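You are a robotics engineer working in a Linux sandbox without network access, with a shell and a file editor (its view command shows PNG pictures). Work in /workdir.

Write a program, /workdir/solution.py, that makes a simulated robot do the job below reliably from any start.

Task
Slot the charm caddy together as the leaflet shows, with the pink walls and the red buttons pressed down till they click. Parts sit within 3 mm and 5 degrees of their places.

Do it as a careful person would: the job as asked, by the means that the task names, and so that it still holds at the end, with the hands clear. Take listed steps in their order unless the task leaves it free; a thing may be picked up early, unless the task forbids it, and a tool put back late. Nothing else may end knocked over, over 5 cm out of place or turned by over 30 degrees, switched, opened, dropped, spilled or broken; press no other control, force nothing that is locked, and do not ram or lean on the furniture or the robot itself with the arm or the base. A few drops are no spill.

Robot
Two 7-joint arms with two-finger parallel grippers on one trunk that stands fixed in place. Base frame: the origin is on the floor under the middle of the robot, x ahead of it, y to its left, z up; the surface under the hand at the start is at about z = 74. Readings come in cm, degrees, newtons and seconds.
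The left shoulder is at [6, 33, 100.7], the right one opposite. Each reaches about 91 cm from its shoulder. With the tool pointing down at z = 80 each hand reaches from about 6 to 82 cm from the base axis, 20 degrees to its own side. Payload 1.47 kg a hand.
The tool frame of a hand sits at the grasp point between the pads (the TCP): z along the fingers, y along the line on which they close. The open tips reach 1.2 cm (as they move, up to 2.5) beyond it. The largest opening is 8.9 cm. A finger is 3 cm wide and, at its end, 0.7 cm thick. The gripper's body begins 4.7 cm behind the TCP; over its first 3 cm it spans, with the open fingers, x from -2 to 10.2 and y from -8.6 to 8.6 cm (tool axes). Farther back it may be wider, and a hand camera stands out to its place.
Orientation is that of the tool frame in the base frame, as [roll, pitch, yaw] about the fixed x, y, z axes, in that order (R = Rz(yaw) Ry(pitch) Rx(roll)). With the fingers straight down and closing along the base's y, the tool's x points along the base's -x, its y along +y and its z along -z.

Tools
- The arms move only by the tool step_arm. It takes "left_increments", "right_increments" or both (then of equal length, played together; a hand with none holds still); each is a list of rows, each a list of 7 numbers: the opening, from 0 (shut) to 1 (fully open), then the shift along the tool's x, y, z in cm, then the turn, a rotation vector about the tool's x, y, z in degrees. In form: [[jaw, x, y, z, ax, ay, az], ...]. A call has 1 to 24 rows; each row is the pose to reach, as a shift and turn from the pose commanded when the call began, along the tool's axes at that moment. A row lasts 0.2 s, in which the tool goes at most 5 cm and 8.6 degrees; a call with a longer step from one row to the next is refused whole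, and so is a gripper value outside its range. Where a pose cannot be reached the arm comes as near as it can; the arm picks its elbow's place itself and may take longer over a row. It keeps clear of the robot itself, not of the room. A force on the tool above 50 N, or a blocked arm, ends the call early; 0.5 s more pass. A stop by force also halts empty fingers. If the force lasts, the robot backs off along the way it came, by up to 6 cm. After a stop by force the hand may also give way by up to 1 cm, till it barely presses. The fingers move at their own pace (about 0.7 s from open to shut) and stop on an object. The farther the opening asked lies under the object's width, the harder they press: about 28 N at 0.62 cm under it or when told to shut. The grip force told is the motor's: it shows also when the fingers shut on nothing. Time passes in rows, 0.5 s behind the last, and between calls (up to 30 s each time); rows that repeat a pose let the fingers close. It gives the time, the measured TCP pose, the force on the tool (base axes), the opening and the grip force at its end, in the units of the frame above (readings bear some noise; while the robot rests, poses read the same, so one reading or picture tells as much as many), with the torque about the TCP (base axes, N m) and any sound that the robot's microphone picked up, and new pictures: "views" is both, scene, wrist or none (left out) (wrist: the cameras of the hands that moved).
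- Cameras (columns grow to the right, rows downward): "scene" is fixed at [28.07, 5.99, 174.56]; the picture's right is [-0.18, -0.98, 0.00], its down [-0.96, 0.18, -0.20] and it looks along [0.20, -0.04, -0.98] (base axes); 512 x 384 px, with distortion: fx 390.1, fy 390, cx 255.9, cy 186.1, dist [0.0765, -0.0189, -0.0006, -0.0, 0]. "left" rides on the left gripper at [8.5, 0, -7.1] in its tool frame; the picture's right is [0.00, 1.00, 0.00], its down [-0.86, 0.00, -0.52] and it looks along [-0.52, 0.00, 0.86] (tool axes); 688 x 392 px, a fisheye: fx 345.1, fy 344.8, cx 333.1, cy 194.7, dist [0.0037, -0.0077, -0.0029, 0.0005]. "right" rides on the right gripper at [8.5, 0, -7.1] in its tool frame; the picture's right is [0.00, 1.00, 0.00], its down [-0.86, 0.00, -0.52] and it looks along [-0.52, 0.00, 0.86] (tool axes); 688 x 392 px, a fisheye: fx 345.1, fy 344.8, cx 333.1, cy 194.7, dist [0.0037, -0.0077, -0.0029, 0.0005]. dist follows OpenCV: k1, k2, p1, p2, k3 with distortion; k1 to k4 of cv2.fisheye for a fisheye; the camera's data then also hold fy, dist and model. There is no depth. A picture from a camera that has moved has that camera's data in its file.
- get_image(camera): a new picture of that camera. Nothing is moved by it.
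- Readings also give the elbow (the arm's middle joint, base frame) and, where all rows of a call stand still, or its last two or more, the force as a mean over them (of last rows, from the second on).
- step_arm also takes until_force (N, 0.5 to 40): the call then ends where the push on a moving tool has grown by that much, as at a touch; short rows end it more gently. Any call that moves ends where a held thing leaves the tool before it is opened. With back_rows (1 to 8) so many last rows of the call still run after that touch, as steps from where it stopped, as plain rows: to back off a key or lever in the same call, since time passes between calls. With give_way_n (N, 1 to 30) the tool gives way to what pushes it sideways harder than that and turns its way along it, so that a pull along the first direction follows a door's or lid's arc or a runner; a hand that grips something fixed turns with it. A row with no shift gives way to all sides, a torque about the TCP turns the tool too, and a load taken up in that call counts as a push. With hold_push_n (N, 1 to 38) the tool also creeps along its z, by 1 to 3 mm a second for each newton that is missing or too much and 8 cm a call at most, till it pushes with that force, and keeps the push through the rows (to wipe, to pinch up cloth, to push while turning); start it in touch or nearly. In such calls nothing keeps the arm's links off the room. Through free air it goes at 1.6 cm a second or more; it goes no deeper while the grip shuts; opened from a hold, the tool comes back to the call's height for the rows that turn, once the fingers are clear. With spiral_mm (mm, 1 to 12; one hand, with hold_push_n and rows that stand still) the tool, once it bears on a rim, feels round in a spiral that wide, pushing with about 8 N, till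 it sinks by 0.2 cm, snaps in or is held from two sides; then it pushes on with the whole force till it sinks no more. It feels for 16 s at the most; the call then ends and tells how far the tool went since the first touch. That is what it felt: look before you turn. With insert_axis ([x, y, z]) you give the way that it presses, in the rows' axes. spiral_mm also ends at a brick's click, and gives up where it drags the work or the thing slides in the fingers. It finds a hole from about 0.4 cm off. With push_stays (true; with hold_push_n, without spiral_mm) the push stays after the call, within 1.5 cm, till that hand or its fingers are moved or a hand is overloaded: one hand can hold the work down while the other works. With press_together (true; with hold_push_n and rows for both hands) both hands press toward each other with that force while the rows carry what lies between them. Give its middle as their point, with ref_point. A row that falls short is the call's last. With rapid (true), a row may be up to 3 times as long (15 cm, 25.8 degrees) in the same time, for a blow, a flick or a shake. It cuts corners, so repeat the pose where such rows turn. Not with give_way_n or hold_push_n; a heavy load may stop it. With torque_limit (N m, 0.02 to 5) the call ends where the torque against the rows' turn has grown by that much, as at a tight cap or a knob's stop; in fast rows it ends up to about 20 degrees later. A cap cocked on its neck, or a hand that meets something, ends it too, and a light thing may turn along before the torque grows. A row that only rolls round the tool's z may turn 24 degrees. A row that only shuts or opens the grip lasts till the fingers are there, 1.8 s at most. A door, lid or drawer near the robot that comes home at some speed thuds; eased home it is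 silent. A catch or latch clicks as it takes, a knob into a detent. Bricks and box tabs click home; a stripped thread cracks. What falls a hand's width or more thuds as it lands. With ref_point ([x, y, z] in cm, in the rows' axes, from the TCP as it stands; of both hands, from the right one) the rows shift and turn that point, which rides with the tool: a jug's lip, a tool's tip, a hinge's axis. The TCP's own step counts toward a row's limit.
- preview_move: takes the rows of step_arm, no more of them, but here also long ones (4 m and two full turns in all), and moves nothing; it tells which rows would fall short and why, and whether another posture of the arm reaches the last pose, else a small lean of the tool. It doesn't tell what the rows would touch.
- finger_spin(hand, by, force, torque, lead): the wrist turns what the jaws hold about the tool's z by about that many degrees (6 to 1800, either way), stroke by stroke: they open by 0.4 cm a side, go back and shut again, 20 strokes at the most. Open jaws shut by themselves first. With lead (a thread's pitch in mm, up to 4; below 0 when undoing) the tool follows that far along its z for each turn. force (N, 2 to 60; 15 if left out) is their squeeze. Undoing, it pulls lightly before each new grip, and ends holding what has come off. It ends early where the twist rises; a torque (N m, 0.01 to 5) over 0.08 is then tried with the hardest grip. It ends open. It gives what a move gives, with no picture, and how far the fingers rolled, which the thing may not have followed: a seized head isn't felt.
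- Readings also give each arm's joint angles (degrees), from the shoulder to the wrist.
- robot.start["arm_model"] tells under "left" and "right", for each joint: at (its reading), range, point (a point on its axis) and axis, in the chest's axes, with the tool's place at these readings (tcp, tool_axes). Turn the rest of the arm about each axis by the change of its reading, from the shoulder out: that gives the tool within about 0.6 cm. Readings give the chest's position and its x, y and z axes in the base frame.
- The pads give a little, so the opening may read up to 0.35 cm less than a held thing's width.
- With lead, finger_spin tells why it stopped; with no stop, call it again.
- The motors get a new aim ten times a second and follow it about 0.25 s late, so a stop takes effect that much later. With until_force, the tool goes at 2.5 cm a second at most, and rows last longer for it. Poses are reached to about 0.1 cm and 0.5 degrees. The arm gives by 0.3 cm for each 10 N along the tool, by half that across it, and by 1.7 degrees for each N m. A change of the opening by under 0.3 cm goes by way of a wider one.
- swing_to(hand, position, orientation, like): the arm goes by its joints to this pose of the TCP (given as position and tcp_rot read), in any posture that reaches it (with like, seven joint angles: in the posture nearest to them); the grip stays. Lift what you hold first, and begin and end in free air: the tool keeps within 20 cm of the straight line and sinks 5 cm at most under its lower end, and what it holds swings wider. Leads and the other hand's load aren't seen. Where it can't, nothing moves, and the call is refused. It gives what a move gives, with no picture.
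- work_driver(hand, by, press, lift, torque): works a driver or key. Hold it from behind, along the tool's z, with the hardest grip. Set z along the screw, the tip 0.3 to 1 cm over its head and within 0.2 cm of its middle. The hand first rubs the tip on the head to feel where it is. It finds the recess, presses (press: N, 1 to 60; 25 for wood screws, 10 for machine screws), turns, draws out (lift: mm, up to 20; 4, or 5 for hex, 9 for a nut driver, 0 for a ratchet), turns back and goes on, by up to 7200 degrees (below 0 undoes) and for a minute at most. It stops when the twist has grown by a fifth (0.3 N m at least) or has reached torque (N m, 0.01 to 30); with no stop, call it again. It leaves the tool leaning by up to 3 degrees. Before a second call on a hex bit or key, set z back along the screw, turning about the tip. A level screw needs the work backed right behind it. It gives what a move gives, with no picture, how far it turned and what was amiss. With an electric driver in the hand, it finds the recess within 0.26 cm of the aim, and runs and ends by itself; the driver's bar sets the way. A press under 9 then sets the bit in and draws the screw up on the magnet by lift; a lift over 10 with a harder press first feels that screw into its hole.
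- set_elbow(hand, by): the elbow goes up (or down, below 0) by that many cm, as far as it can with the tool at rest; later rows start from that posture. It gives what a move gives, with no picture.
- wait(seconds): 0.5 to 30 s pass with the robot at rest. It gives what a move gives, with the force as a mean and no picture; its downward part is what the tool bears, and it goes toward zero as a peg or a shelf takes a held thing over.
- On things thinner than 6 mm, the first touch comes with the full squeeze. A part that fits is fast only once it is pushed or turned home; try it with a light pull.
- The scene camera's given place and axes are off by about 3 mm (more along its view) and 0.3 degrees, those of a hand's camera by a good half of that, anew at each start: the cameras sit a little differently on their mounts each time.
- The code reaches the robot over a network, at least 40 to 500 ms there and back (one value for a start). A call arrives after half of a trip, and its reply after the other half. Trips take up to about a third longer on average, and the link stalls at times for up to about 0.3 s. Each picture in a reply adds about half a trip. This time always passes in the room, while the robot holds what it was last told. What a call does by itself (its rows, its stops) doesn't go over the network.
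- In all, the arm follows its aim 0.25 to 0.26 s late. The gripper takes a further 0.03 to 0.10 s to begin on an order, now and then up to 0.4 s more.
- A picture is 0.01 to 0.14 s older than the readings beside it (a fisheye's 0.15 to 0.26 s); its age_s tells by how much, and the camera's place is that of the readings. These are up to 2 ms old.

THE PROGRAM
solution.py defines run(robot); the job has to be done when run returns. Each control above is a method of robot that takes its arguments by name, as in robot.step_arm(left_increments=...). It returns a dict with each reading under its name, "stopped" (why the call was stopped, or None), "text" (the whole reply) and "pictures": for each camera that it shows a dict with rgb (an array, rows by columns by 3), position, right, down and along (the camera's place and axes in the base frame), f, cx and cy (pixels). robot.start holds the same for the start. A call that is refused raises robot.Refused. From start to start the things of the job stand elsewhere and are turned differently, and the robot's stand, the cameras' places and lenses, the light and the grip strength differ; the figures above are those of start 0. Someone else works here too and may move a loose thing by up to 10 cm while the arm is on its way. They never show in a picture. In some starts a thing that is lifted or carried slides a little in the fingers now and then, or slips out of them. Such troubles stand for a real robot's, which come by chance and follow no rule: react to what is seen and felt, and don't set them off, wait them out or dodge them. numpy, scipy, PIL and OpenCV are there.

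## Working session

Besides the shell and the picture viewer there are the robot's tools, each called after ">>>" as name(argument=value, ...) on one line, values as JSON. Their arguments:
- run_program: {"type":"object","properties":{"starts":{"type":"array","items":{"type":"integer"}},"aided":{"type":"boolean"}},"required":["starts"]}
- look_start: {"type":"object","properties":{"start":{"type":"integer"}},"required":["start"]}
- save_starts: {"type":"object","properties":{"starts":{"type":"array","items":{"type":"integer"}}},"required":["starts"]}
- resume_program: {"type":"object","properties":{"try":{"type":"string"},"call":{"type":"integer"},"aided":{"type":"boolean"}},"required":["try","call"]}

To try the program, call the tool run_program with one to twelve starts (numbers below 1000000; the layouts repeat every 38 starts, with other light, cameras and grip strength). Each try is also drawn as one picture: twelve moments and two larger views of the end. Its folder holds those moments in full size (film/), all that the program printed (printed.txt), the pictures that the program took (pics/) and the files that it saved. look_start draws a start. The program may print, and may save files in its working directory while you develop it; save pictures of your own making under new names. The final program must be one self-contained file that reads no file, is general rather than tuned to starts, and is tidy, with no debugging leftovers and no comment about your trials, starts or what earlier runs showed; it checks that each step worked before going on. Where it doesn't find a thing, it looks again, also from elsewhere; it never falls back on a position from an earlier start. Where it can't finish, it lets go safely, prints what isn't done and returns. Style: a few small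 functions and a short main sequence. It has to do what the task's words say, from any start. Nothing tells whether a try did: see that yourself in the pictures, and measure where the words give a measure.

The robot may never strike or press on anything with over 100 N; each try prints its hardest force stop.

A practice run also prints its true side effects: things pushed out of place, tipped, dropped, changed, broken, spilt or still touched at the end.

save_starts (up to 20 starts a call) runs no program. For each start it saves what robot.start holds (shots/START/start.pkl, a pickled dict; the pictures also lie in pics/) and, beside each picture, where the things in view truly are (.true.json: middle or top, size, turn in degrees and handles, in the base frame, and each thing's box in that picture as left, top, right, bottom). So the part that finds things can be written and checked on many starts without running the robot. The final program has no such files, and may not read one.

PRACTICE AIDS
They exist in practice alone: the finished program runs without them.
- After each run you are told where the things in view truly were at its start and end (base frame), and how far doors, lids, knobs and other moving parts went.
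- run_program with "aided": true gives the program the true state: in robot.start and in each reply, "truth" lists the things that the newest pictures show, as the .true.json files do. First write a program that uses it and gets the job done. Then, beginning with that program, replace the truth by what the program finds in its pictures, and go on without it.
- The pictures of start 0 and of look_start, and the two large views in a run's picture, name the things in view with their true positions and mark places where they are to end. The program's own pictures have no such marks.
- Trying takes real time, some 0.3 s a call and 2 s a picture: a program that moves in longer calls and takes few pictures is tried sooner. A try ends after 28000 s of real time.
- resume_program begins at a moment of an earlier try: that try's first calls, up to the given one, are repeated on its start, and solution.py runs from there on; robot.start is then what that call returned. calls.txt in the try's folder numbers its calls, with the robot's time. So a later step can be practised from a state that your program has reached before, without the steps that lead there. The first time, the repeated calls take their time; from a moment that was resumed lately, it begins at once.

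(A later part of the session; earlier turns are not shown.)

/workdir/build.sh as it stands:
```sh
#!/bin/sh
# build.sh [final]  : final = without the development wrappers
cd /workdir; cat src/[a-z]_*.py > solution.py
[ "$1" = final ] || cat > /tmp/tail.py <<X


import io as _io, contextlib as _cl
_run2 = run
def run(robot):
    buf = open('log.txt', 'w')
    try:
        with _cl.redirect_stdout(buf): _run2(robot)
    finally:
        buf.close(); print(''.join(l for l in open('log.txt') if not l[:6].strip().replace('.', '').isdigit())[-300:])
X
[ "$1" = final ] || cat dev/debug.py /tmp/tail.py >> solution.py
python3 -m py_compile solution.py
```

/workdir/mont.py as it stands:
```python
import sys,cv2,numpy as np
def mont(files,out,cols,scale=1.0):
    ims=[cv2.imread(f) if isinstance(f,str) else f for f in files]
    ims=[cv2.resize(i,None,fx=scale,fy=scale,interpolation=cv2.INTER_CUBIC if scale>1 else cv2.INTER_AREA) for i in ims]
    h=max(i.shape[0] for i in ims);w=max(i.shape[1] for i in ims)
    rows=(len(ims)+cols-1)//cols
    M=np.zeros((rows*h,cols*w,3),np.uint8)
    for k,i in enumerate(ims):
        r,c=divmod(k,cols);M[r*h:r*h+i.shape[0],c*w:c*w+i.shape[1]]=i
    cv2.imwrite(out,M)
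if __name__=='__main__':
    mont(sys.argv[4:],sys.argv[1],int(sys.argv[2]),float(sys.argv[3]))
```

```bash
cd /workdir && cat dev/debug.py dev/lg.sh dev/sh.py dev/lib.py; ls runs; ./build.sh
```

```text
# ---- development wrappers
import pickle, time, sys
np.set_printoptions(precision=2, suppress=True, linewidth=200)
SHOTS = []
CELL = []
DEPTH = [0]
NAMES = {'caddy floor': FLOOR, 'long wall': LONG_WALL, 'divider': DIVIDER, 'end wall': END_WALL, 'handle bar': BAR, 'locking button': BUTTON}
TRUTH = [None]
def P(*a): print('%6.1f' % CELL[0].reply['clock'] + '  ' * DEPTH[0], *a, flush=True)
def desc(T): return '%s y%.1f' % (T[:3, 3], yaw_of(T))
def terr(part):
    T = [t for t in (TRUTH[0] or []) if NAMES.get(t['name']) is part.shape]
    if not T: return ''
    c = apply(part.T, part.shape.middle)
    t = min(T, key=lambda t: norm(t['centre'] - c))
    d = part.T[:3, :3].T @ (c - t['centre'])
    dy = (yaw_of(part.T) - t['yaw'] - (90 if part.shape in (DIVIDER, END_WALL) else 0) + 90) % 180 - 90
    return 'ERR[%s %s %.1f tilt%s]' % (part.shape.name, d, 0 if part.shape is BUTTON else dy, t['tilt'])
def _wrap(name, after=None):
    f = globals()[name]
    def g(*a, **k):
        P('>', name, *[x.name if isinstance(x, (Arm, Shape)) else x.shape.name if isinstance(x, Part) else '' for x in a]); DEPTH[0] += 1
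        try: r = f(*a, **k)
        finally: DEPTH[0] -= 1
        if after: P('<', name, after(r, *a))
        return r
    globals()[name] = g
def _post(name, after):
    f = globals()[name]
    def g(*a, **k):
        r = f(*a, **k); m = after(r, *a)
        if m is not None: P(name, m)
        return r
    globals()[name] = g
_init = Cell.__init__
def _i(self, robot): CELL.append(self); _init(self, robot)
Cell.__init__ = _i
def _pic(self, camera):
    self.call('get_image', camera=camera); r = self.reply; p = r['pictures'][camera]
    TRUTH[0] = r.get('truth')
    SHOTS.append(dict(tag='', cam=camera, pic=p, truth=r.get('truth'), clock=self.reply['clock'],
        parts=[(q.shape.name, q.T.copy(), q.above) for q in self.parts], placed=[self.parts.index(q) for q in self.floor.group],
        arms=[dict(T=a.T, mount=a.mount, held=a.held and self.parts.index(a.held), grip=a.grip, gap=a.read('finger_gap')) for a in self.arms]))
    P('pic', len(SHOTS) - 1, camera, herr(self))
    return p
def herr(c): return ''.join(' held ' + terr(p) for p in c.carried())
Cell.picture = _pic
def tr(c):
    TRUTH[0] = c.reply.get('truth'); return herr(c)
_play = Arm.play
def _p(self, poses, **o):
    n0 = len(self.cell.sounds)
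    try: _play(self, poses, **o)
    except Dropped: P('DROPPED', self.T[:3, 3], self.cell.reply['stopped'], self.cell.reply.get('heard')); raise
    r = self.cell.reply; miss = inv(poses[-1]) @ self.T
    e, ea = norm(miss[:3, 3]), norm(turn_of(miss))
    flag = ('STOP(%s)' % r['stopped'][:90].split(': ', 1)[-1][:40] if r['stopped'] else 'SHORT' if e > 0.5 or ea > 1.5 else '')
    P('.', self.name[0], len(poses), self.T[:3, 3], 'y%.0f' % yaw_of(self.T), 'e%.2f/%.1f' % (e, ea), 'F', self.read('force'), 'g%.2f' % self.read('finger_gap'), 'J', np.round(self.read('joint angles')).astype(int), o or '', flag, self.cell.sounds[n0:], tr(self.cell))
    return r['stopped']
Arm.play = _p
_wrap('survey', lambda r, c, g: [(p.shape.name, desc(p.T), terr(p)) for p in c.parts])
_wrap('calibrate', lambda r, c, a: (a.mount[:3, 3], turn_of(a.mount), terr(c.floor)))
for n in ('slide', 'refind', 'install', 'bring_rack', 'return_rack', 'bring_floor'): _wrap(n)
_wrap('take_aim', lambda r, c, a, p, *x: str(r) + terr(p))
_wrap('press', lambda r, *a: r)
_post('grip', lambda r, *a: str(r))
_wrap('put_back')
_post('lower', lambda r, *a: '%.2f' % r)
_post('lookout', lambda r, c, a, p: desc(r) + ' facing %.2f apart %.0f' % (abs(unit(r[:2, 2]) @ p[:2, 1]), norm(a.footprint(r)[:, None] - c.other(a).footprint(c.other(a).T)).min()))
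_mg = measure_grip
def measure_grip(cell, arm, side):
    g = arm.grip; _mg(cell, arm, side); d = inv(g) @ arm.grip
    P('measure_grip', 'SLID %s %s' % (d[:3, 3], turn_of(d)) if norm(d - np.eye(4), None) > 1e-6 else 'same', herr(cell), terr(cell.floor))
_call = Cell.call
def _c(self, control, **a):
    _call(self, control, **a)
    if control == 'set_elbow': P(control, a['hand'], self.reply[a['hand'] + '_joint angles'], self.reply['stopped'])
    if control == 'wait': P(control, self.reply['text'][:400])
    if control == 'get_image' and not SHOTS: P(sorted(self.robot.get_image(camera='scene')))
Cell.call = _c
_wrap('insert', lambda r, *a: r)
_post('choose', lambda r, c, p, *a: '%s lean %.0f at %s goal %s' % (r[0].name, lean_of(r[1]), desc(p.T @ r[1]), desc(r[2] @ r[1])))
_post('floor_goal', lambda r, c: desc(c.floor.T) + ' -> ' + desc(r) + ' cost %s' % floor_cost(c, np.array([c.floor.T, r])))
_post('fit_mount', lambda r, *a: 'agree %.2f' % r[1])
_post('sighting', lambda r, c, a, g, *x: ('match %.2f ' % match(g, r, c.standing(g) + c.carried()) if r else 'NONE ') + desc(g[0].T) + ' ' + ' '.join(terr(p) for p in g[:2]))
_run = run
def run(robot):
    t = time.process_time()
    try: _run(robot)
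    finally:
        pickle.dump(SHOTS, open('shots.pkl', 'wb')); print('cpu %.0f s, pictures %d' % (time.process_time() - t, len(SHOTS)))
#!/bin/sh
# lg.sh run from to [j]
awk -v a=$2 -v b=$3 '{t=$1+0} t>=a && t<=b' runs/$1/log.txt | if [ -z "$4" ]; then sed 's/J \[[^]]*\]//'; else cat; fi | sed "s/{'until_force': \([0-9]*\)}/u\1/; s/STOP(the force on the tool changed by as much)/TOUCH/; s/  */ /g" | cut -c1-190
import sys,pickle,cv2,numpy as np
sys.path.insert(0,'/workdir')
from mont import mont
S=pickle.load(open(sys.argv[1]+'/shots.pkl','rb'))
idx=[int(i) for i in sys.argv[4].split(',')]
ims=[S[i]['pic']['rgb'][:,:,::-1].copy() for i in idx]
if len(sys.argv)>5: ims=[cv2.rotate(i,cv2.ROTATE_180) for i in ims]
mont(ims,'/workdir/v/a.png',int(sys.argv[2]),float(sys.argv[3]))
import glob,pickle,sys
exec(''.join(open(f).read() for f in sorted(glob.glob('/workdir/src/[a-d]_*.py'))));exec(open('/workdir/dev/data.py').read())
np.set_printoptions(precision=2,suppress=True,linewidth=200)
sys.path.insert(0,'/workdir')
from mont import mont
SH={s.name:s for s in (FLOOR,LONG_WALL,DIVIDER,END_WALL,BAR,BUTTON)}
def view_of(s):
    m={'left':s['arms'][0]['mount'],'right':s['arms'][1]['mount'],'scene':None}[s['cam']]
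    return View(s['pic'],m)
def draw(view,parts,reach=2,k=2):
    im=cv2.resize(view.picture['rgb'][:,:,::-1],None,fx=k,fy=k,interpolation=cv2.INTER_CUBIC)
    for p in parts:
        pts,px,n=view.edges(p,reach)
        for a,b in zip(view.project(pts),px):
            cv2.circle(im,tuple(np.rint((a+.5)*k-.5).astype(int)),1,(0,0,255),-1);cv2.circle(im,tuple(np.rint((b+.5)*k-.5).astype(int)),1,(0,255,0),-1)
    return im
003_start7
004_start0
005_start0
006_start0
007_start0
008_start31
009_start40
009_start43
009_start44
009_start45
009_start48
009_start50
009_start53
009_start57
009_start60
009_start63
009_start65
009_start66
010_start0
011_start0
011_start1
011_start10
011_start2
011_start22
011_start3
```

>>> run_program(starts=[0,2,3,22,9,10], aided=true)

```text
start 0: the program ran to its end; ended at 564 s after 262 calls; force stops 0; side effects: none; picture: runs/012_start0/film.png
truly, at the start (base frame, cm): caddy floor middle [63.8, 2.7, 74.5], turned 169.0 degrees; divider middle [55.3, -14.6, 77.7], turned -93.0 degrees; end wall middle [55.0, -19.6, 81.3], turned -93.0 degrees; end wall middle [55.6, -9.6, 81.3], turned -93.0 degrees; handle bar middle [39.8, 1.0, 74.5], turned -72.0 degrees; long wall middle [60.6, 28.9, 78.1], turned -84.0 degrees; long wall middle [65.6, 29.4, 78.1], turned -84.0 degrees; locking button middle [70.2, 15.9, 74.7], turned 99.0 degrees; locking button middle [59.1, 15.4, 74.7], turned -84.0 degrees; slotted block middle [63.1, 29.1, 75.5], turned -84.0 degrees; address label middle [57.3, 50.5, 81.5], turned -90.0 degrees; label feeder middle [61.1, 50.5, 77.7], turned -90.0 degrees; slotted block middle [55.3, -14.6, 75.5], turned -3.0 degrees; blue tape gun middle [54.9, 65.4, 76.9], turned 10.0 degrees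; leaflet middle [87.1, 13.0, 87.3], turned -93.0 degrees
truly, at the end (base frame, cm): caddy floor middle [63.9, 2.8, 74.5], turned 168.0 degrees; divider middle [63.9, 2.8, 77.5], turned -12.0 degrees; end wall middle [56.8, 4.3, 81.1], turned -12.0 degrees; end wall middle [71.0, 1.4, 81.1], turned -12.0 degrees; handle bar middle [63.9, 2.8, 86.0], turned -12.0 degrees; long wall middle [64.7, 6.7, 77.1], turned 168.0 degrees; long wall middle [63.1, -1.1, 77.1], turned 168.0 degrees; locking button middle [56.8, 4.3, 87.2], turned 98.0 degrees; locking button middle [71.0, 1.4, 87.2], turned -160.0 degrees; address label middle [57.3, 50.5, 81.5], turned -90.0 degrees; flower head middle [53.2, -48.9, 74.6], turned 3.0 degrees; flower head middle [53.2, -57.6, 74.6], turned -59.0 degrees; label feeder middle [61.1, 50.5, 77.7], turned -90.0 degrees; flower head middle [62.2, -40.5, 74.6], turned -28.0 degrees; flower head middle [62.1, -49.2, 74.6], turned -90.0 degrees; blue tape gun middle [54.9, 65.4, 76.9], turned 10.0 degrees
n force: [0.0, -0.16, -0.5]
left_moment: [0.0, 0.01, 0.02]
left_finger_gap: 0.6
left_grip_force: 27.2
left_joint angles: [39.3, 40.7, -9.4, 86.7, 3.9, 44.1, 19.1]
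left_elbow: [24.3, 19.04, 119.56]
right_position: [58.84, -25.95, 97.83]
right_tcp_rot: [179.5, 27.1, -100.4]
righ
cpu 60 s, pictures 69

start 2: the program ran to its end; ended at 524 s after 244 calls; force stops 0; side effects: none; picture: runs/012_start2/film.png
truly, at the start (base frame, cm): caddy floor middle [62.4, 3.9, 74.5], turned -32.0 degrees; divider middle [67.5, -19.2, 77.7], turned -73.0 degrees; end wall middle [69.0, -23.9, 81.3], turned -73.0 degrees; end wall middle [66.1, -14.4, 81.3], turned -73.0 degrees; handle bar middle [49.8, 28.8, 74.5], turned -82.0 degrees; long wall middle [61.9, 25.1, 78.1], turned -66.0 degrees; long wall middle [66.5, 27.1, 78.1], turned -66.0 degrees; locking button middle [46.2, -23.2, 74.7], turned -111.0 degrees; locking button middle [45.7, 11.5, 74.7], turned 88.0 degrees; flower head middle [58.2, -53.9, 74.6], turned 3.0 degrees; flower head middle [58.2, -62.6, 74.6], turned -59.0 degrees; slotted block middle [64.2, 26.1, 75.5], turned -66.0 degrees; address label middle [62.3, 45.5, 81.5], turned -90.0 degrees; flower head middle [67.1, -54.2, 74.6], turned -90.0 degrees; flower head middle [67.2, -62.3, 74.6], turned 34.0 degrees; flower head middle [67.2, -45.5, 74.6], turned -28.0 degrees
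truly, at the end (base frame, cm): caddy floor middle [63.2, 4.1, 74.5], turned -34.0 degrees; divider middle [63.2, 4.1, 77.5], turned -34.0 degrees; end wall middle [57.2, 8.0, 81.1], turned -34.0 degrees; end wall middle [69.2, 0.1, 81.1], turned -34.0 degrees; handle bar middle [63.2, 4.1, 86.0], turned -33.0 degrees; long wall middle [65.4, 7.4, 77.1], turned -33.0 degrees; long wall middle [61.0, 0.7, 77.1], turned -33.0 degrees; locking button middle [57.2, 8.0, 87.2], turned -85.0 degrees; locking button middle [69.2, 0.1, 87.2], turned 114.0 degrees; address label middle [62.3, 45.5, 81.5], turned -90.0 degrees; flower head middle [58.2, -53.9, 74.6], turned 3.0 degrees; label feeder middle [66.1, 45.5, 77.7], turned -90.0 degrees; flower head middle [58.2, -62.6, 74.6], turned -59.0 degrees; blue tape gun middle [59.9, 60.4, 76.9], turned 10.0 degrees
 force: [0.02, -0.03, 0.09]
left_moment: [-0.01, 0.01, 0.01]
left_finger_gap: 8.88
left_grip_force: 0.0
left_joint angles: [-11.6, -50.0, 18.3, 160.1, 39.2, 51.6, 122.7]
left_elbow: [-12.23, 27.68, 123.32]
right_position: [56.98, 7.87, 88.94]
right_tcp_rot: [179.8, 0.1, 56.7]

cpu 59 s, pictures 63

start 3: the program ran to its end; ended at 479 s after 226 calls; force stops 0; side effects: none; picture: runs/012_start3/film.png
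truly, at the start (base frame, cm): caddy floor middle [61.2, 1.8, 74.5], turned 96.0 degrees; divider middle [48.3, -18.6, 77.7], turned -77.0 degrees; end wall middle [49.5, -23.4, 81.3], turned -77.0 degrees; end wall middle [47.2, -13.7, 81.3], turned -77.0 degrees; handle bar middle [42.1, 23.4, 74.5], turned 108.0 degrees; long wall middle [56.5, 29.2, 78.1], turned -124.0 degrees; long wall middle [60.7, 26.4, 78.1], turned -124.0 degrees; locking button middle [49.1, 2.9, 74.7], turned -22.0 degrees; locking button middle [45.3, -5.4, 74.7], turned 34.0 degrees; slotted block middle [48.3, -18.6, 75.5], turned 13.0 degrees; address label middle [57.3, 45.5, 81.5], turned -90.0 degrees; slotted block middle [58.6, 27.8, 75.5], turned -124.0 degrees; label feeder middle [61.1, 45.5, 77.7], turned -90.0 degrees
truly, at the end (base frame, cm): caddy floor middle [61.7, 1.5, 74.5], turned 95.0 degrees; divider middle [61.8, 1.6, 77.5], turned -85.0 degrees; end wall middle [61.2, 8.7, 81.1], turned -85.0 degrees; end wall middle [62.4, -5.6, 81.1], turned -85.0 degrees; handle bar middle [61.8, 1.5, 86.0], turned 94.0 degrees; long wall middle [57.8, 1.2, 77.1], turned -85.0 degrees; long wall middle [65.7, 1.9, 77.1], turned -85.0 degrees; locking button middle [62.4, -5.6, 87.2], turned -107.0 degrees; locking button middle [61.2, 8.7, 87.2], turned 84.0 degrees; address label middle [57.3, 45.5, 81.5], turned -90.0 degrees; flower head middle [53.2, -54.0, 74.6], turned 3.0 degrees; label feeder middle [61.1, 45.5, 77.7], turned -90.0 degrees; slotted block middle [48.3, -18.5, 75.5], turned 13.0 degrees; slotted block middle [58.6, 27.8, 75.5], turned -124.0 degrees; blue tape gun middle [54.9, 60.4, 76.9], turned 10.0 degrees; flower head middle [53.1, -62.7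, 74.6], turned -59.0 degrees
cpu 56 s, pictures 57

start 22: the program ran to its end; ended at 560 s after 250 calls; force stops 0; side effects: none; picture: runs/012_start22/film.png
truly, at the start (base frame, cm): caddy floor middle [73.1, 8.9, 74.5], turned -36.0 degrees; divider middle [70.2, -16.5, 77.7], turned -94.0 degrees; end wall middle [69.8, -21.5, 81.3], turned -94.0 degrees; end wall middle [70.6, -11.5, 81.3], turned -94.0 degrees; handle bar middle [50.3, 3.5, 74.5], turned 90.0 degrees; long wall middle [76.2, 31.5, 78.1], turned -99.0 degrees; long wall middle [81.2, 30.8, 78.1], turned -99.0 degrees; locking button middle [56.6, 1.6, 74.7], turned -113.0 degrees; locking button middle [57.8, -16.3, 74.7], turned 169.0 degrees; slotted block middle [70.2, -16.5, 75.5], turned -4.0 degrees
truly, at the end (base frame, cm): caddy floor middle [63.3, 9.5, 74.5], turned -49.0 degrees; divider middle [63.3, 9.5, 77.5], turned -49.0 degrees; end wall middle [58.6, 14.9, 81.1], turned -49.0 degrees; end wall middle [68.0, 4.1, 81.1], turned -49.0 degrees; handle bar middle [63.3, 9.5, 86.0], turned 131.0 degrees; long wall middle [66.3, 12.1, 77.1], turned -49.0 degrees; long wall middle [60.3, 6.8, 77.1], turned -49.0 degrees; locking button middle [68.0, 4.1, 87.2], turned -24.0 degrees; locking button middle [58.6, 14.9, 87.2], turned -177.0 degrees; address label middle [67.3, 50.5, 81.5], turned -90.0 degrees; flower head middle [63.2, -48.9, 74.6], turned 3.0 degrees; flower head middle [63.2, -57.6, 74.6], turned -59.0 degrees
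cpu 58 s, pictures 61

start 9: the program ran to its end; ended at 501 s after 246 calls; force stops 0; side effects: none; picture: runs/012_start9/film.png
truly, at the start (base frame, cm): caddy floor middle [60.2, 4.8, 74.5], turned -61.0 degrees; divider middle [65.5, -15.1, 77.7], turned -93.0 degrees; end wall middle [65.3, -20.1, 81.3], turned -93.0 degrees; end wall middle [65.8, -10.1, 81.3], turned -93.0 degrees; handle bar middle [64.5, 19.3, 74.5], turned 0.0 degrees; long wall middle [58.3, 30.5, 78.1], turned -107.0 degrees; long wall middle [63.1, 29.1, 78.1], turned -107.0 degrees; locking button middle [46.1, 5.1, 74.7], turned 29.0 degrees; locking button middle [46.7, -17.3, 74.7], turned -144.0 degrees; address label middle [62.3, 50.5, 81.5], turned -90.0 degrees; blue tape gun middle [59.9, 65.4, 76.9], turned 10.0 degrees; brown carton right bottom flap middle [50.2, 83.5, 74.4], turned to -0.0 degrees (shut 90.0, open 0.0); slotted block middle [65.5, -15.1, 75.5], turned -3.0 degrees; brown carton back bottom flap middle [49.8, 86.5, 75.1], turned to 0.0 degrees (shut 90.0, open 0.0); label feeder middle [66.1, 50.5, 77.7], turned -90.0 degrees; brown carton right wall middle [58.0, 83.5, 74.4], turned to 2.0 degrees (shut 90.0, open 0.0)
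truly, at the end (base frame, cm): caddy floor middle [57.6, 4.7, 74.5], turned -61.0 degrees; divider middle [57.6, 4.7, 77.5], turned -61.0 degrees; end wall middle [54.1, 11.0, 81.1], turned -61.0 degrees; end wall middle [61.0, -1.6, 81.1], turned -61.0 degrees; handle bar middle [57.6, 4.7, 86.0], turned -61.0 degrees; long wall middle [54.0, 2.8, 77.1], turned -61.0 degrees; long wall middle [61.1, 6.6, 77.1], turned -61.0 degrees; locking button middle [61.0, -1.6, 87.2], turned 88.0 degrees; locking button middle [54.1, 11.0, 87.2], turned -145.0 degrees; address label middle [62.3, 50.5, 81.5], turned -90.0 degrees; flower head middle [58.2, -48.9, 74.6], turned 3.0 degrees; flower head middle [58.2, -57.6, 74.6], turned -59.0 degrees; slotted block middle [60.6, 29.8, 75.5], turned -108.0 degrees; label feeder middle [66.1, 50.5, 77.7], turned -90.0 degrees
truly, parts that move: brown carton right bottom flap turns from 90 (shut) to 0 (open) degrees: -0 at the start, -0 to -0 on the way, -0 at the end; brown carton back bottom flap turns from 90 (shut) to 0 (open) degrees: 0 at the start, 0 to 0 on the way, 0 at the end; brown carton right wall turns from 90 (shut) to 0 (open) degrees: 2 at the start, 2 to 2 on the way, 2 at the end
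cpu 50 s, pictures 61

start 10: the program ran to its end; ended at 727 s after 281 calls; force stops 0; side effects: none; picture: runs/012_start10/film.png
truly, at the start (base frame, cm): caddy floor middle [70.4, -6.0, 74.5], turned -68.0 degrees; divider middle [68.6, -27.4, 77.7], turned -73.0 degrees; end wall middle [70.0, -32.2, 81.3], turned -73.0 degrees; end wall middle [67.1, -22.6, 81.3], turned -73.0 degrees; handle bar middle [58.3, 17.0, 74.5], turned 121.0 degrees; long wall middle [76.3, 15.7, 78.1], turned -91.0 degrees; long wall middle [81.3, 15.7, 78.1], turned -91.0 degrees; locking button middle [49.9, 1.8, 74.7], turned -84.0 degrees; locking button middle [57.2, 0.6, 74.7], turned -170.0 degrees; slotted block middle [68.6, -27.4, 75.5], turned 17.0 degrees
truly, at the end (base frame, cm): caddy floor middle [67.2, -7.7, 74.5], turned -40.0 degrees; divider middle [67.2, -7.7, 77.5], turned -40.0 degrees; end wall middle [61.7, -3.1, 81.1], turned -40.0 degrees; end wall middle [72.7, -12.3, 81.1], turned -40.0 degrees; handle bar middle [67.2, -7.7, 86.0], turned 140.0 degrees; long wall middle [69.8, -4.7, 77.1], turned -40.0 degrees; long wall middle [64.7, -10.8, 77.1], turned -40.0 degrees; locking button middle [61.7, -3.1, 87.2], turned -62.0 degrees; locking button middle [72.7, -12.3, 87.2], turned -121.0 degrees; address label middle [67.3, 35.5, 81.5], turned -90.0 degrees; blue tape gun middle [64.9, 50.4, 76.9], turned 10.0 degrees
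cpu 70 s, pictures 67
```

```bash
cd /workdir && for s in 0 2 3 22 9 10; do echo "== $s"; grep -E "DROPPED|SLID|Not finished|NONE|refind|put_back|> press|< press|< insert|grip False|SHORT" runs/012_start$s/log.txt | sed 's/J \[[^]]*\]//; s/  */ /g' | cut -c1-200; done
```

```text
== 0
 111.6 < insert 0.05000000000002558
 156.6 measure_grip SLID [0.62 0. 0.87] [-0. -6.27 0. ] held ERR[long wall [ 0.3 -0. 0.83] 0.0 tilt1] ERR[floor [-0. 0.05 -0. ] 0.1 tilt0]
 168.1 measure_grip SLID [-0.61 -0. -0.97] [-0. 4.69 0. ] held ERR[long wall [-0.06 -0.05 -0.13] -0.1 tilt5] ERR[floor [ 0.03 0.05 -0. ] 0.2 tilt0]
 171.6 measure_grip SLID [0.47 0. 0.85] [-0. -5.15 0. ] held ERR[long wall [ 0.27 -0.03 0.64] 0.4 tilt0] ERR[floor [ 0.04 0.05 -0. ] 0.2 tilt0]
 183.2 measure_grip SLID [-0.43 -0. -0.81] [ 0. 3.25 -0. ] held ERR[long wall [-0.02 -0.02 -0.11] 0.3 tilt3] ERR[floor [ 0.05 0.07 -0. ] 0.2 tilt0]
 186.7 measure_grip SLID [0.31 0. 0.86] [ 0. -6. 0.] held ERR[long wall [ 0.06 -0.03 0.67] 0.3 tilt0] ERR[floor [ 0.05 0.05 -0. ] 0.3 tilt0]
 198.3 measure_grip SLID [-0.32 0. -0.84] [-0. 4.18 0. ] held ERR[long wall [-0.02 -0.06 -0.17] 0.2 tilt4] ERR[floor [-0.02 0.04 -0. ] 0.3 tilt0]
 201.8 measure_grip SLID [0.29 0. 0.84] [-0. -5.39 -0. ] held ERR[long wall [-0.01 -0.01 0.6 ] -0.5 tilt1] ERR[floor [-0.04 0.04 -0. ] 0.4 tilt0]
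 208.9 < insert 0.6388844801716118
 212.3 > press long wall
 234.5 < press -0.049999999999968736
 271.9 measure_grip SLID [-0.06 0. -0.48] [ 0. 2.92 -0. ] held ERR[divider [-0.02 -0.03 -0.02] -0.3 tilt3] ERR[floor [-0.01 -0.13 -0. ] 0.1 tilt0]
 283.6 < insert -0.017517008098224096
 341.8 < insert 0.040589705840872625
 388.9 < insert 0.07047517856886998
 440.8 < insert 0.10038197598659337
 501.6 < insert 0.17054621443784868
 552.3 < insert 0.11029122909880584
== 2
 113.2 < insert 0.009570929197437295
 147.7 measure_grip SLID [ 0.07 0. -0.42] [ 0. -0.19 -0. ] held ERR[long wall [ 0.07 -0.03 -0.09] -0.1 tilt0] ERR[floor [ 0.04 0.05 -0. ] -0.3 tilt0]
 151.1 measure_grip SLID [-0.06 -0. 0.26] [-0. 0.02 -0. ] held ERR[long wall [-0.06 0.03 0.13] -0.4 tilt0] ERR[floor [ 0. 0.04 -0. ] -0.3 tilt0]
 157.6 < insert 0.13010158206189715
 213.0 < insert -0.022974758524796357
 260.6 < insert -0.009776289736478816
 325.8 < insert 0.009915917949953723
 358.6 DROPPED [49.87 28.94 91.32] stopped in row 10 (left hand): the held thing left the tool; the commanded pose is now the measured one thud
 389.1 measure_grip SLID [ 0.01 0. -0.42] [0. 0.39 0. ] held ERR[handle bar [-0.01 -0.02 -0.05] 0.3 tilt0] ERR[floor [ 0.02 0.09 -0. ] 0.3 tilt0]
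 399.0 < insert 0.05968363590135084
 460.0 < insert 0.12022135061118888
 512.7 < insert 0.10014395590030745
== 3
 110.7 < insert 0.040368697600342784
 153.6 < insert 0.030040313084711556
 207.6 < insert 0.0027802453830219065
 253.5 < insert 3.757421688987961e-05
 299.2 < insert 0.00026609525305332227
 346.1 < insert 0.08001237668190697
 408.0 < insert 0.15017620869062398
 466.9 < insert 0.05970929672800196
== 22
 72.8 . l 7 [62.52 9.03 83.31] y174 e0.79/0.6 F [1.4, 0.1, 1.0] g7.01 SHORT 
 155.1 < insert 0.04006003263968694
 200.9 < insert 5.052592106835618e-05
 279.5 < insert 6.414516023767192e-05
 327.1 < insert -0.01003919609922832
 362.3 measure_grip SLID [-0.24 0. -0.32] [ 0. 2.59 -0. ] held ERR[end wall [ 0.05 -0.01 -0.12] 0.3 tilt2] ERR[floor [-0.08 -0.02 -0. ] 0.5 tilt0]
 374.5 < insert 0.09254839636244583
 423.8 < insert 0.12997843742139992
 485.4 < insert 0.139557768306517
 547.6 < insert 0.08952689035221795
== 9
 60.3 . l 7 [57.12 4.5 83.21] y165 e0.69/0.4 F [0.4, -0.2, 0.7] g7.01 SHORT 
 139.2 < insert 0.0200076164375389
 171.2 measure_grip SLID [ 0.36 0. -0.06] [ 0. -0.02 0. ] held ERR[long wall [ 0.01 0. -0.04] 0.1 tilt0] ERR[floor [-0.06 0.01 0. ] -0.1 tilt0]
 180.3 < insert -0.014599819514074852
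 229.6 < insert 0.002541271177747717
 272.7 < insert 0.02004097142881278
 315.6 < insert -0.009729643230329543
 340.6 grip False
 382.8 < insert 0.11000763071700703
 435.7 < insert 0.14053297461659042
 489.8 < insert 0.12002067152231177
== 10
 184.4 < insert 0.0002980698171768381
 237.2 < insert 0.04936351587360832
 264.2 . l 7 [76.31 15.21 85.43] y179 e0.61/0.2 F [0.8, -0.4, -0.5] g6.96 SHORT 
 323.2 < insert -0.00016398654560134673
 378.8 < insert 0.010093180121288015
 419.9 measure_grip SLID [ 0.26 -0. -0.03] [-0. 0.14 -0. ] held ERR[end wall [ 0.07 -0.07 -0.14] -0.1 tilt0] ERR[floor [-0.06 -0.05 0. ] 0.1 tilt0]
 434.9 < insert -0.03512937423383278
 494.8 < insert 0.11997970436510741
 535.5 grip False
 560.1 grip False
 584.5 grip False
 647.8 < insert 0.1419281884616197
 711.0 . l 9 [61.68 -3.13 89.16] y140 e0.58/0.5 F [-1.5, -0.8, 6.7] g2.06 {'until_force': 6} SHORT snap held ERR[button [-0.03 -0.02 -0.03] 0.0 tilt0]
 713.2 < insert 0.06996511191449883
```

```bash
cd /workdir && dev/lg.sh 012_start0 112 240 | grep -v "^ *[0-9.]* pic" | cut -c1-170 | head -120
```

```text
 113.0 . l 2 [64.6 6.6 79.47] y169 e0.08/0.6 F [0.5, 0.3, -0.6] g2.59 
 115.1 . l 7 [64.62 6.6 85.43] y169 e0.04/0.1 F [-0.1, -0.5, -0.2] g2.59 
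 115.1 > install long wall
 115.1 choose left lean 0 at [65.59 29.46 80.6 ] y-83.7 goal [63.11 -1.18 79.5 ] y169.3
 115.1 > take_aim left long wall 
 119.7 . r 19 [ 31.93 -41.95 103.02] y57 e0.09/0.3 F [0.1, 0.3, -0.4] g8.92 
 121.0 . l 3 [64.59 6.61 85.98] y169 e0.04/0.0 F [-0.2, 0.0, 0.0] g2.59 
 125.1 . l 17 [60.57 28.93 89.57] y-84 e0.06/0.2 F [0.1, 0.0, 1.1] g2.59 
 125.1 sighting match 0.97 [65.56 29.41 75.2 ] y-83.8 ERR[long wall [-0.02 -0.04 0.05] 0.2 tilt0] 
 127.4 . l 5 [65.61 29.31 85.92] y-84 e0.14/0.2 F [0.0, 0.3, 1.3] g2.59 
 129.1 . l 3 [65.56 29.47 84.66] y-84 e0.08/0.4 F [0.1, 0.4, -0.1] g2.59 u4 
 129.1 sighting match 0.94 [65.63 29.39 75.2 ] y-83.8 ERR[long wall [0.01 0.03 0.05] 0.2 tilt0]
 131.0 . l 3 [65.59 29.44 84.09] y-84 e0.04/0.2 F [0.2, 1.0, 0.4] g2.59 u4 
 131.0 < take_aim TrueERR[long wall [-0. 0.02 0.05] 0.2 tilt0]
 133.5 . l 8 [65.7 29.3 80.64] y-84 e0.14/0.3 F [0.3, -0.1, 0.3] g2.59 u4 
 135.0 . l 2 [65.68 29.32 80.62] y-84 e0.03/0.4 F [0.3, 0.2, 0.2] g0.60 
 135.0 grip True
 137.0 . l 6 [65.7 29.37 83.61] y-84 e0.05/0.1 F [-0.8, -0.5, 0.3] g0.60 held ERR[long wall [-0.08 0.01 0.04] 0.3 tilt0]
 137.0 > insert left 
 139.7 . l 10 [65.67 29.35 94.25] y-84 e0.04/0.0 F [-0.2, -0.3, 0.2] g0.60 held ERR[long wall [-0.07 -0.03 -0.02] 0.3 tilt0]
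 143.8 . l 17 [62.95 -1.19 94.19] y169 e0.06/0.3 F [0.2, -0.1, -0.9] g0.60 held ERR[long wall [-0.07 -0.01 0.02] 0.5 tilt0]
 148.5 . l 6 [62.94 -1.14 85.42] y169 e0.05/0.4 F [0.0, 0.2, -0.8] g0.60 u4 held ERR[long wall [-0.07 0.05 -0.05] -0.0 tilt0]
 148.5 lookout [ 58.77 -25.8 98. ] y80.0 facing 1.00 apart 25
 152.7 . r 17 [ 58.86 -25.95 97.81] y80 e0.26/0.5 F [-0.6, -0.5, 0.4] g8.92 held ERR[long wall [-0.07 0.05 -0.01] -0.0 tilt0]
 152.7 sighting match 0.98 [63.91 2.64 74. ] y-10.9 ERR[floor [-0. 0.04 -0. ] 0.1 tilt0] ERR[long wall [ 0.03 0.04 -0.05] 0.1 tilt0]
 152.7 measure_grip same held ERR[long wall [-0.07 0.05 -0.01] -0.0 tilt0] ERR[floor [ 0.01 0.06 -0. ] 0.1 tilt0]
 156.6 . l 4 [63.05 -1.19 81.78] y169 e0.07/0.3 F [-0.2, 0.6, -0.7] g0.60 u4 held ERR[long wall [-0.09 -0. 0.01] 0.0 tilt1]
 156.6 lookout [ 58.83 -25.89 98. ] y80.0 facing 1.00 apart 25
 156.6 sighting match 0.96 [63.92 2.57 74. ] y-11.1 ERR[floor [ 0.03 -0.02 -0. ] -0.1 tilt0] ERR[long wall [-0.01 0.1 -0.05] -0.1 tilt0]
 156.6 measure_grip SLID [0.62 0. 0.87] [-0. -6.27 0. ] held ERR[long wall [ 0.3 -0. 0.83] 0.0 tilt1] ERR[floor [-0. 0.05 -0. ] 0.1 tilt0]
 159.5 . l 4 [63.18 -1.22 80.67] y169 e0.30/1.0 F [0.1, -0.3, -0.5] g0.60 u4 TOUCH held ERR[long wall [ 0.35 -0. 0.84] -0.0 tilt5]
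 160.9 . l 11 [63.23 -1.26 80.59] y169 e2.41/1.0 F [-0.2, 1.4, 0.2] g0.60 u6 TOUCH held ERR[long wall [0.3 0.03 0.86] -0.0 tilt4]
 160.9 lower 1.91
 162.9 . l 6 [63.23 -1.27 82.1 ] y169 e0.01/0.0 F [0.4, -0.3, -0.4] g0.60 held ERR[long wall [0.3 0.04 0.87] -0.0 tilt4]
 165.1 wait clock: 165.1
 166.8 . l 5 [63.22 -1.26 84.1 ] y169 e0.02/0.0 F [0.0, -0.5, -0.6] g0.60 held ERR[long wall [0.31 0.03 0.87] -0.0 tilt4]
 168.1 . l 3 [63.1 -1.3 84.58] y169 e0.04/0.3 F [0.6, 0.0, -0.7] g0.60 u4 held ERR[long wall [ 0.3 -0.05 0.85] -0.1 tilt5]
 168.1 lookout [ 58.81 -25.9 98. ] y80.0 facing 1.00 apart 25
 168.1 sighting match 0.96 [63.9 2.63 74. ] y-10.8 ERR[floor [-0. 0.03 -0. ] 0.2 tilt0] ERR[long wall [ 0.04 0.04 -0.05] 0.2 tilt0]
 168.1 measure_grip SLID [-0.61 -0. -0.97] [-0. 4.69 0. ] held ERR[long wall [-0.06 -0.05 -0.13] -0.1 tilt5] ERR[floor [ 0.03 0.05 -0. ] 0.2 tilt0]
 171.6 . l 4 [62.93 -1.24 82.05] y169 e0.13/0.2 F [0.4, 0.1, -1.0] g0.60 u4 held ERR[long wall [ 0.01 -0.03 -0.18] 0.4 tilt0]
 171.6 lookout [ 58.85 -25.9 98. ] y80.0 facing 1.00 apart 25
 171.6 sighting match 0.98 [63.94 2.58 74. ] y-11.1 ERR[floor [ 0.05 -0.01 -0. ] -0.1 tilt0] ERR[long wall [-0.03 0.09 -0.05] -0.1 tilt0]
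 171.6 measure_grip SLID [0.47 0. 0.85] [-0. -5.15 0. ] held ERR[long wall [ 0.27 -0.03 0.64] 0.4 tilt0] ERR[floor [ 0.04 0.05 -0. ] 0.2 tilt0]
 174.5 . l 4 [63.18 -1.3 80.56] y169 e0.11/0.8 F [0.5, -0.4, 1.3] g0.60 u4 TOUCH held ERR[long wall [ 0.25 -0.04 0.67] 0.3 tilt4]
 176.0 . l 10 [63.2 -1.32 80.51] y169 e2.18/0.8 F [0.4, -0.5, -0.8] g0.60 u6 TOUCH held ERR[long wall [ 0.23 -0.03 0.62] 0.3 tilt2]
 176.0 lower 1.68
 177.9 . l 6 [63.23 -1.36 82.02] y169 e0.05/0.1 F [-0.1, 0.7, -0.6] g0.60 held ERR[long wall [0.19 0.01 0.63] 0.3 tilt3]
 180.1 wait clock: 180.1
 181.8 . l 5 [63.23 -1.3 84.23] y169 e0.06/0.0 F [0.2, 0.0, 0.7] g0.60 held ERR[long wall [0.18 0.05 0.64] 0.3 tilt3]
 183.2 . l 3 [63.06 -1.22 84.79] y169 e0.08/0.2 F [-0.1, 0.6, 0.7] g0.60 u4 held ERR[long wall [ 0.23 -0.02 0.61] 0.3 tilt3]
 183.2 lookout [ 58.86 -25.91 98. ] y80.0 facing 1.00 apart 25
 183.2 sighting match 0.96 [63.91 2.61 74. ] y-10.4 ERR[floor [ 0. 0.02 -0. ] 0.6 tilt0] ERR[long wall [ 0.06 0.06 -0.05] 0.6 tilt0]
 183.2 measure_grip SLID [-0.43 -0. -0.81] [ 0. 3.25 -0. ] held ERR[long wall [-0.02 -0.02 -0.11] 0.3 tilt3] ERR[floor [ 0.05 0.07 -0. ] 0.2 tilt0]
 186.7 . l 4 [62.98 -1.23 81.94] y169 e0.03/0.2 F [0.6, -0.3, -1.1] g0.60 u4 held ERR[long wall [-0.01 -0.03 -0.17] 0.3 tilt0]
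 186.7 lookout [ 58.88 -25.89 98. ] y80.0 facing 1.00 apart 25
 186.7 sighting match 0.99 [63.94 2.58 74. ] y-11.1 ERR[floor [ 0.05 -0.01 -0. ] -0.1 tilt0] ERR[long wall [-0.03 0.09 -0.05] -0.1 tilt0]
 186.7 measure_grip SLID [0.31 0. 0.86] [ 0. -6. 0.] held ERR[long wall [ 0.06 -0.03 0.67] 0.3 tilt0] ERR[floor [ 0.05 0.05 -0. ] 0.3 tilt0]
 189.7 . l 4 [62.85 -1.26 80.63] y169 e0.16/0.3 F [0.6, 0.0, 1.5] g0.60 u4 held ERR[long wall [ 0.05 -0.04 0.69] 0.2 tilt6]
 191.1 . l 10 [62.77 -1.26 80.51] y169 e2.22/0.2 F [-0.1, -0.7, -1.2] g0.60 u6 TOUCH held ERR[long wall [ 0.03 -0.05 0.67] 0.2 tilt4]
 191.1 lower 1.72
 193.1 . l 6 [62.77 -1.23 82.05] y169 e0.05/0.1 F [-0.8, 0.2, -1.4] g0.60 held ERR[long wall [0.02 0.02 0.71] 0.2 tilt4]
 195.3 wait clock: 195.3
 197.0 . l 5 [62.85 -1.29 84.26] y169 e0.12/0.0 F [-0.3, 0.5, -0.4] g0.60 held ERR[long wall [ 0.05 -0.02 0.62] 0.2 tilt4]
 198.3 . l 3 [62.73 -1.24 84.61] y169 e0.11/0.2 F [0.8, 0.6, -0.2] g0.60 u4 held ERR[long wall [0.06 0.04 0.67] 0.2 tilt4]
 198.3 lookout [ 58.87 -25.91 98. ] y80.0 facing 1.00 apart 25
 198.3 sighting match 0.97 [63.95 2.66 74. ] y-11.3 ERR[floor [-0.06 0.05 -0. ] -0.3 tilt0] ERR[long wall [-0.03 0.01 -0.05] -0.3 tilt0]
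 198.3 measure_grip SLID [-0.32 0. -0.84] [-0. 4.18 0. ] held ERR[long wall [-0.02 -0.06 -0.17] 0.2 tilt4] ERR[floor [-0.02 0.04 -0. ] 0.3 tilt0]
 201.8 . l 4 [62.96 -1.25 81.98] y170 e0.04/0.3 F [-0.2, -0.3, -1.5] g0.60 u4 held ERR[long wall [-0.08 -0.01 -0.23] -0.5 tilt1]
 201.8 lookout [ 58.91 -25.91 98. ] y80.0 facing 1.00 apart 25
 201.8 sighting match 0.99 [63.97 2.57 74. ] y-10.9 ERR[floor [-0.02 -0.04 -0. ] 0.1 tilt0] ERR[long wall [-0.05 0.1 -0.05] 0.1 tilt0]
 201.8 measure_grip SLID [0.29 0. 0.84] [-0. -5.39 -0. ] held ERR[long wall [-0.01 -0.01 0.6 ] -0.5 tilt1] ERR[floor [-0.04 0.04 -0. ] 0.4 tilt0]
 204.7 . l 4 [62.54 -0.96 80.66] y169 e0.25/0.9 F [-0.1, -0.1, 0.4] g0.60 u4 TOUCH held ERR[long wall [0.02 0.04 0.6 ] 0.4 tilt4]
 207.1 . l 11 [62.55 -1.13 79.44] y169 e1.14/0.2 F [-0.8, -0.2, 1.1] g0.60 u6 TOUCH snap held ERR[long wall [-0.02 0.01 0.59] 0.3 tilt0]
 207.1 lower 0.64
 208.9 . l 8 [62.49 -1.14 79.46] y169 e1.52/0.2 F [-1.3, 0.5, 1.5] g0.60 u12 TOUCH held ERR[long wall [0.03 0.03 0.61] 0.3 tilt0]
 208.9 < insert 0.6388844801716118
 210.2 . l 2 [62.5 -1.12 79.41] y169 e0.05/0.1 F [-0.8, 0.4, -0.9] g2.58 
 212.3 . l 7 [62.5 -1.07 85.42] y169 e0.05/0.0 F [0.1, -0.3, 0.4] g2.58 
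 212.3 > press long wall
 212.3 choose right lean 0 at [63.23 -1.28 82.5 ] y169.4 goal [63.23 -1.28 82.5 ] y169.4
 214.5 . l 7 [62.56 -1.11 91.62] y169 e0.11/0.1 F [-0.4, 0.6, 0.0] g2.58 
 219.6 . l 22 [ 31.97 41.95 103.01] y-139 e0.06/0.3 F [0.2, -0.5, 0.3] g2.58 
 224.0 . r 18 [63.22 -1.32 91.29] y169 e0.04/0.2 F [-0.5, 0.1, -0.2] g0.02 
 227.8 . r 5 [63.25 -1.24 84.55] y169 e0.16/0.3 F [-0.3, -0.3, 0.0] g0.02 u4 
 230.5 . r 16 [63.24 -1.3 82.45] y169 e1.95/0.3 F [-0.3, 0.4, 0.9] g0.02 u4 TOUCH 
 232.6 . r 9 [63.33 -1.25 82.45] y169 e1.95/0.4 F [0.1, -0.8, 0.0] g0.02 u20 TOUCH 
 234.5 . r 6 [63.29 -1.24 87.46] y169 e0.04/0.5 F [-0.2, 0.1, -0.1] g0.02 
 234.5 < press -0.049999999999968736
 234.5 > return_rack 
 234.5 > install divider
 234.5 choose right lean 27 at [ 53.56 -14.25 80.73] y175.6 goal [63.65 0.98 80.53] y-100.6
 234.5 > take_aim right divider 
 237.0 . r 5 [63.31 -1.28 91.23] y169 e0.10/0.0 F [0.2, -0.1, 0.4] g2.07 
```

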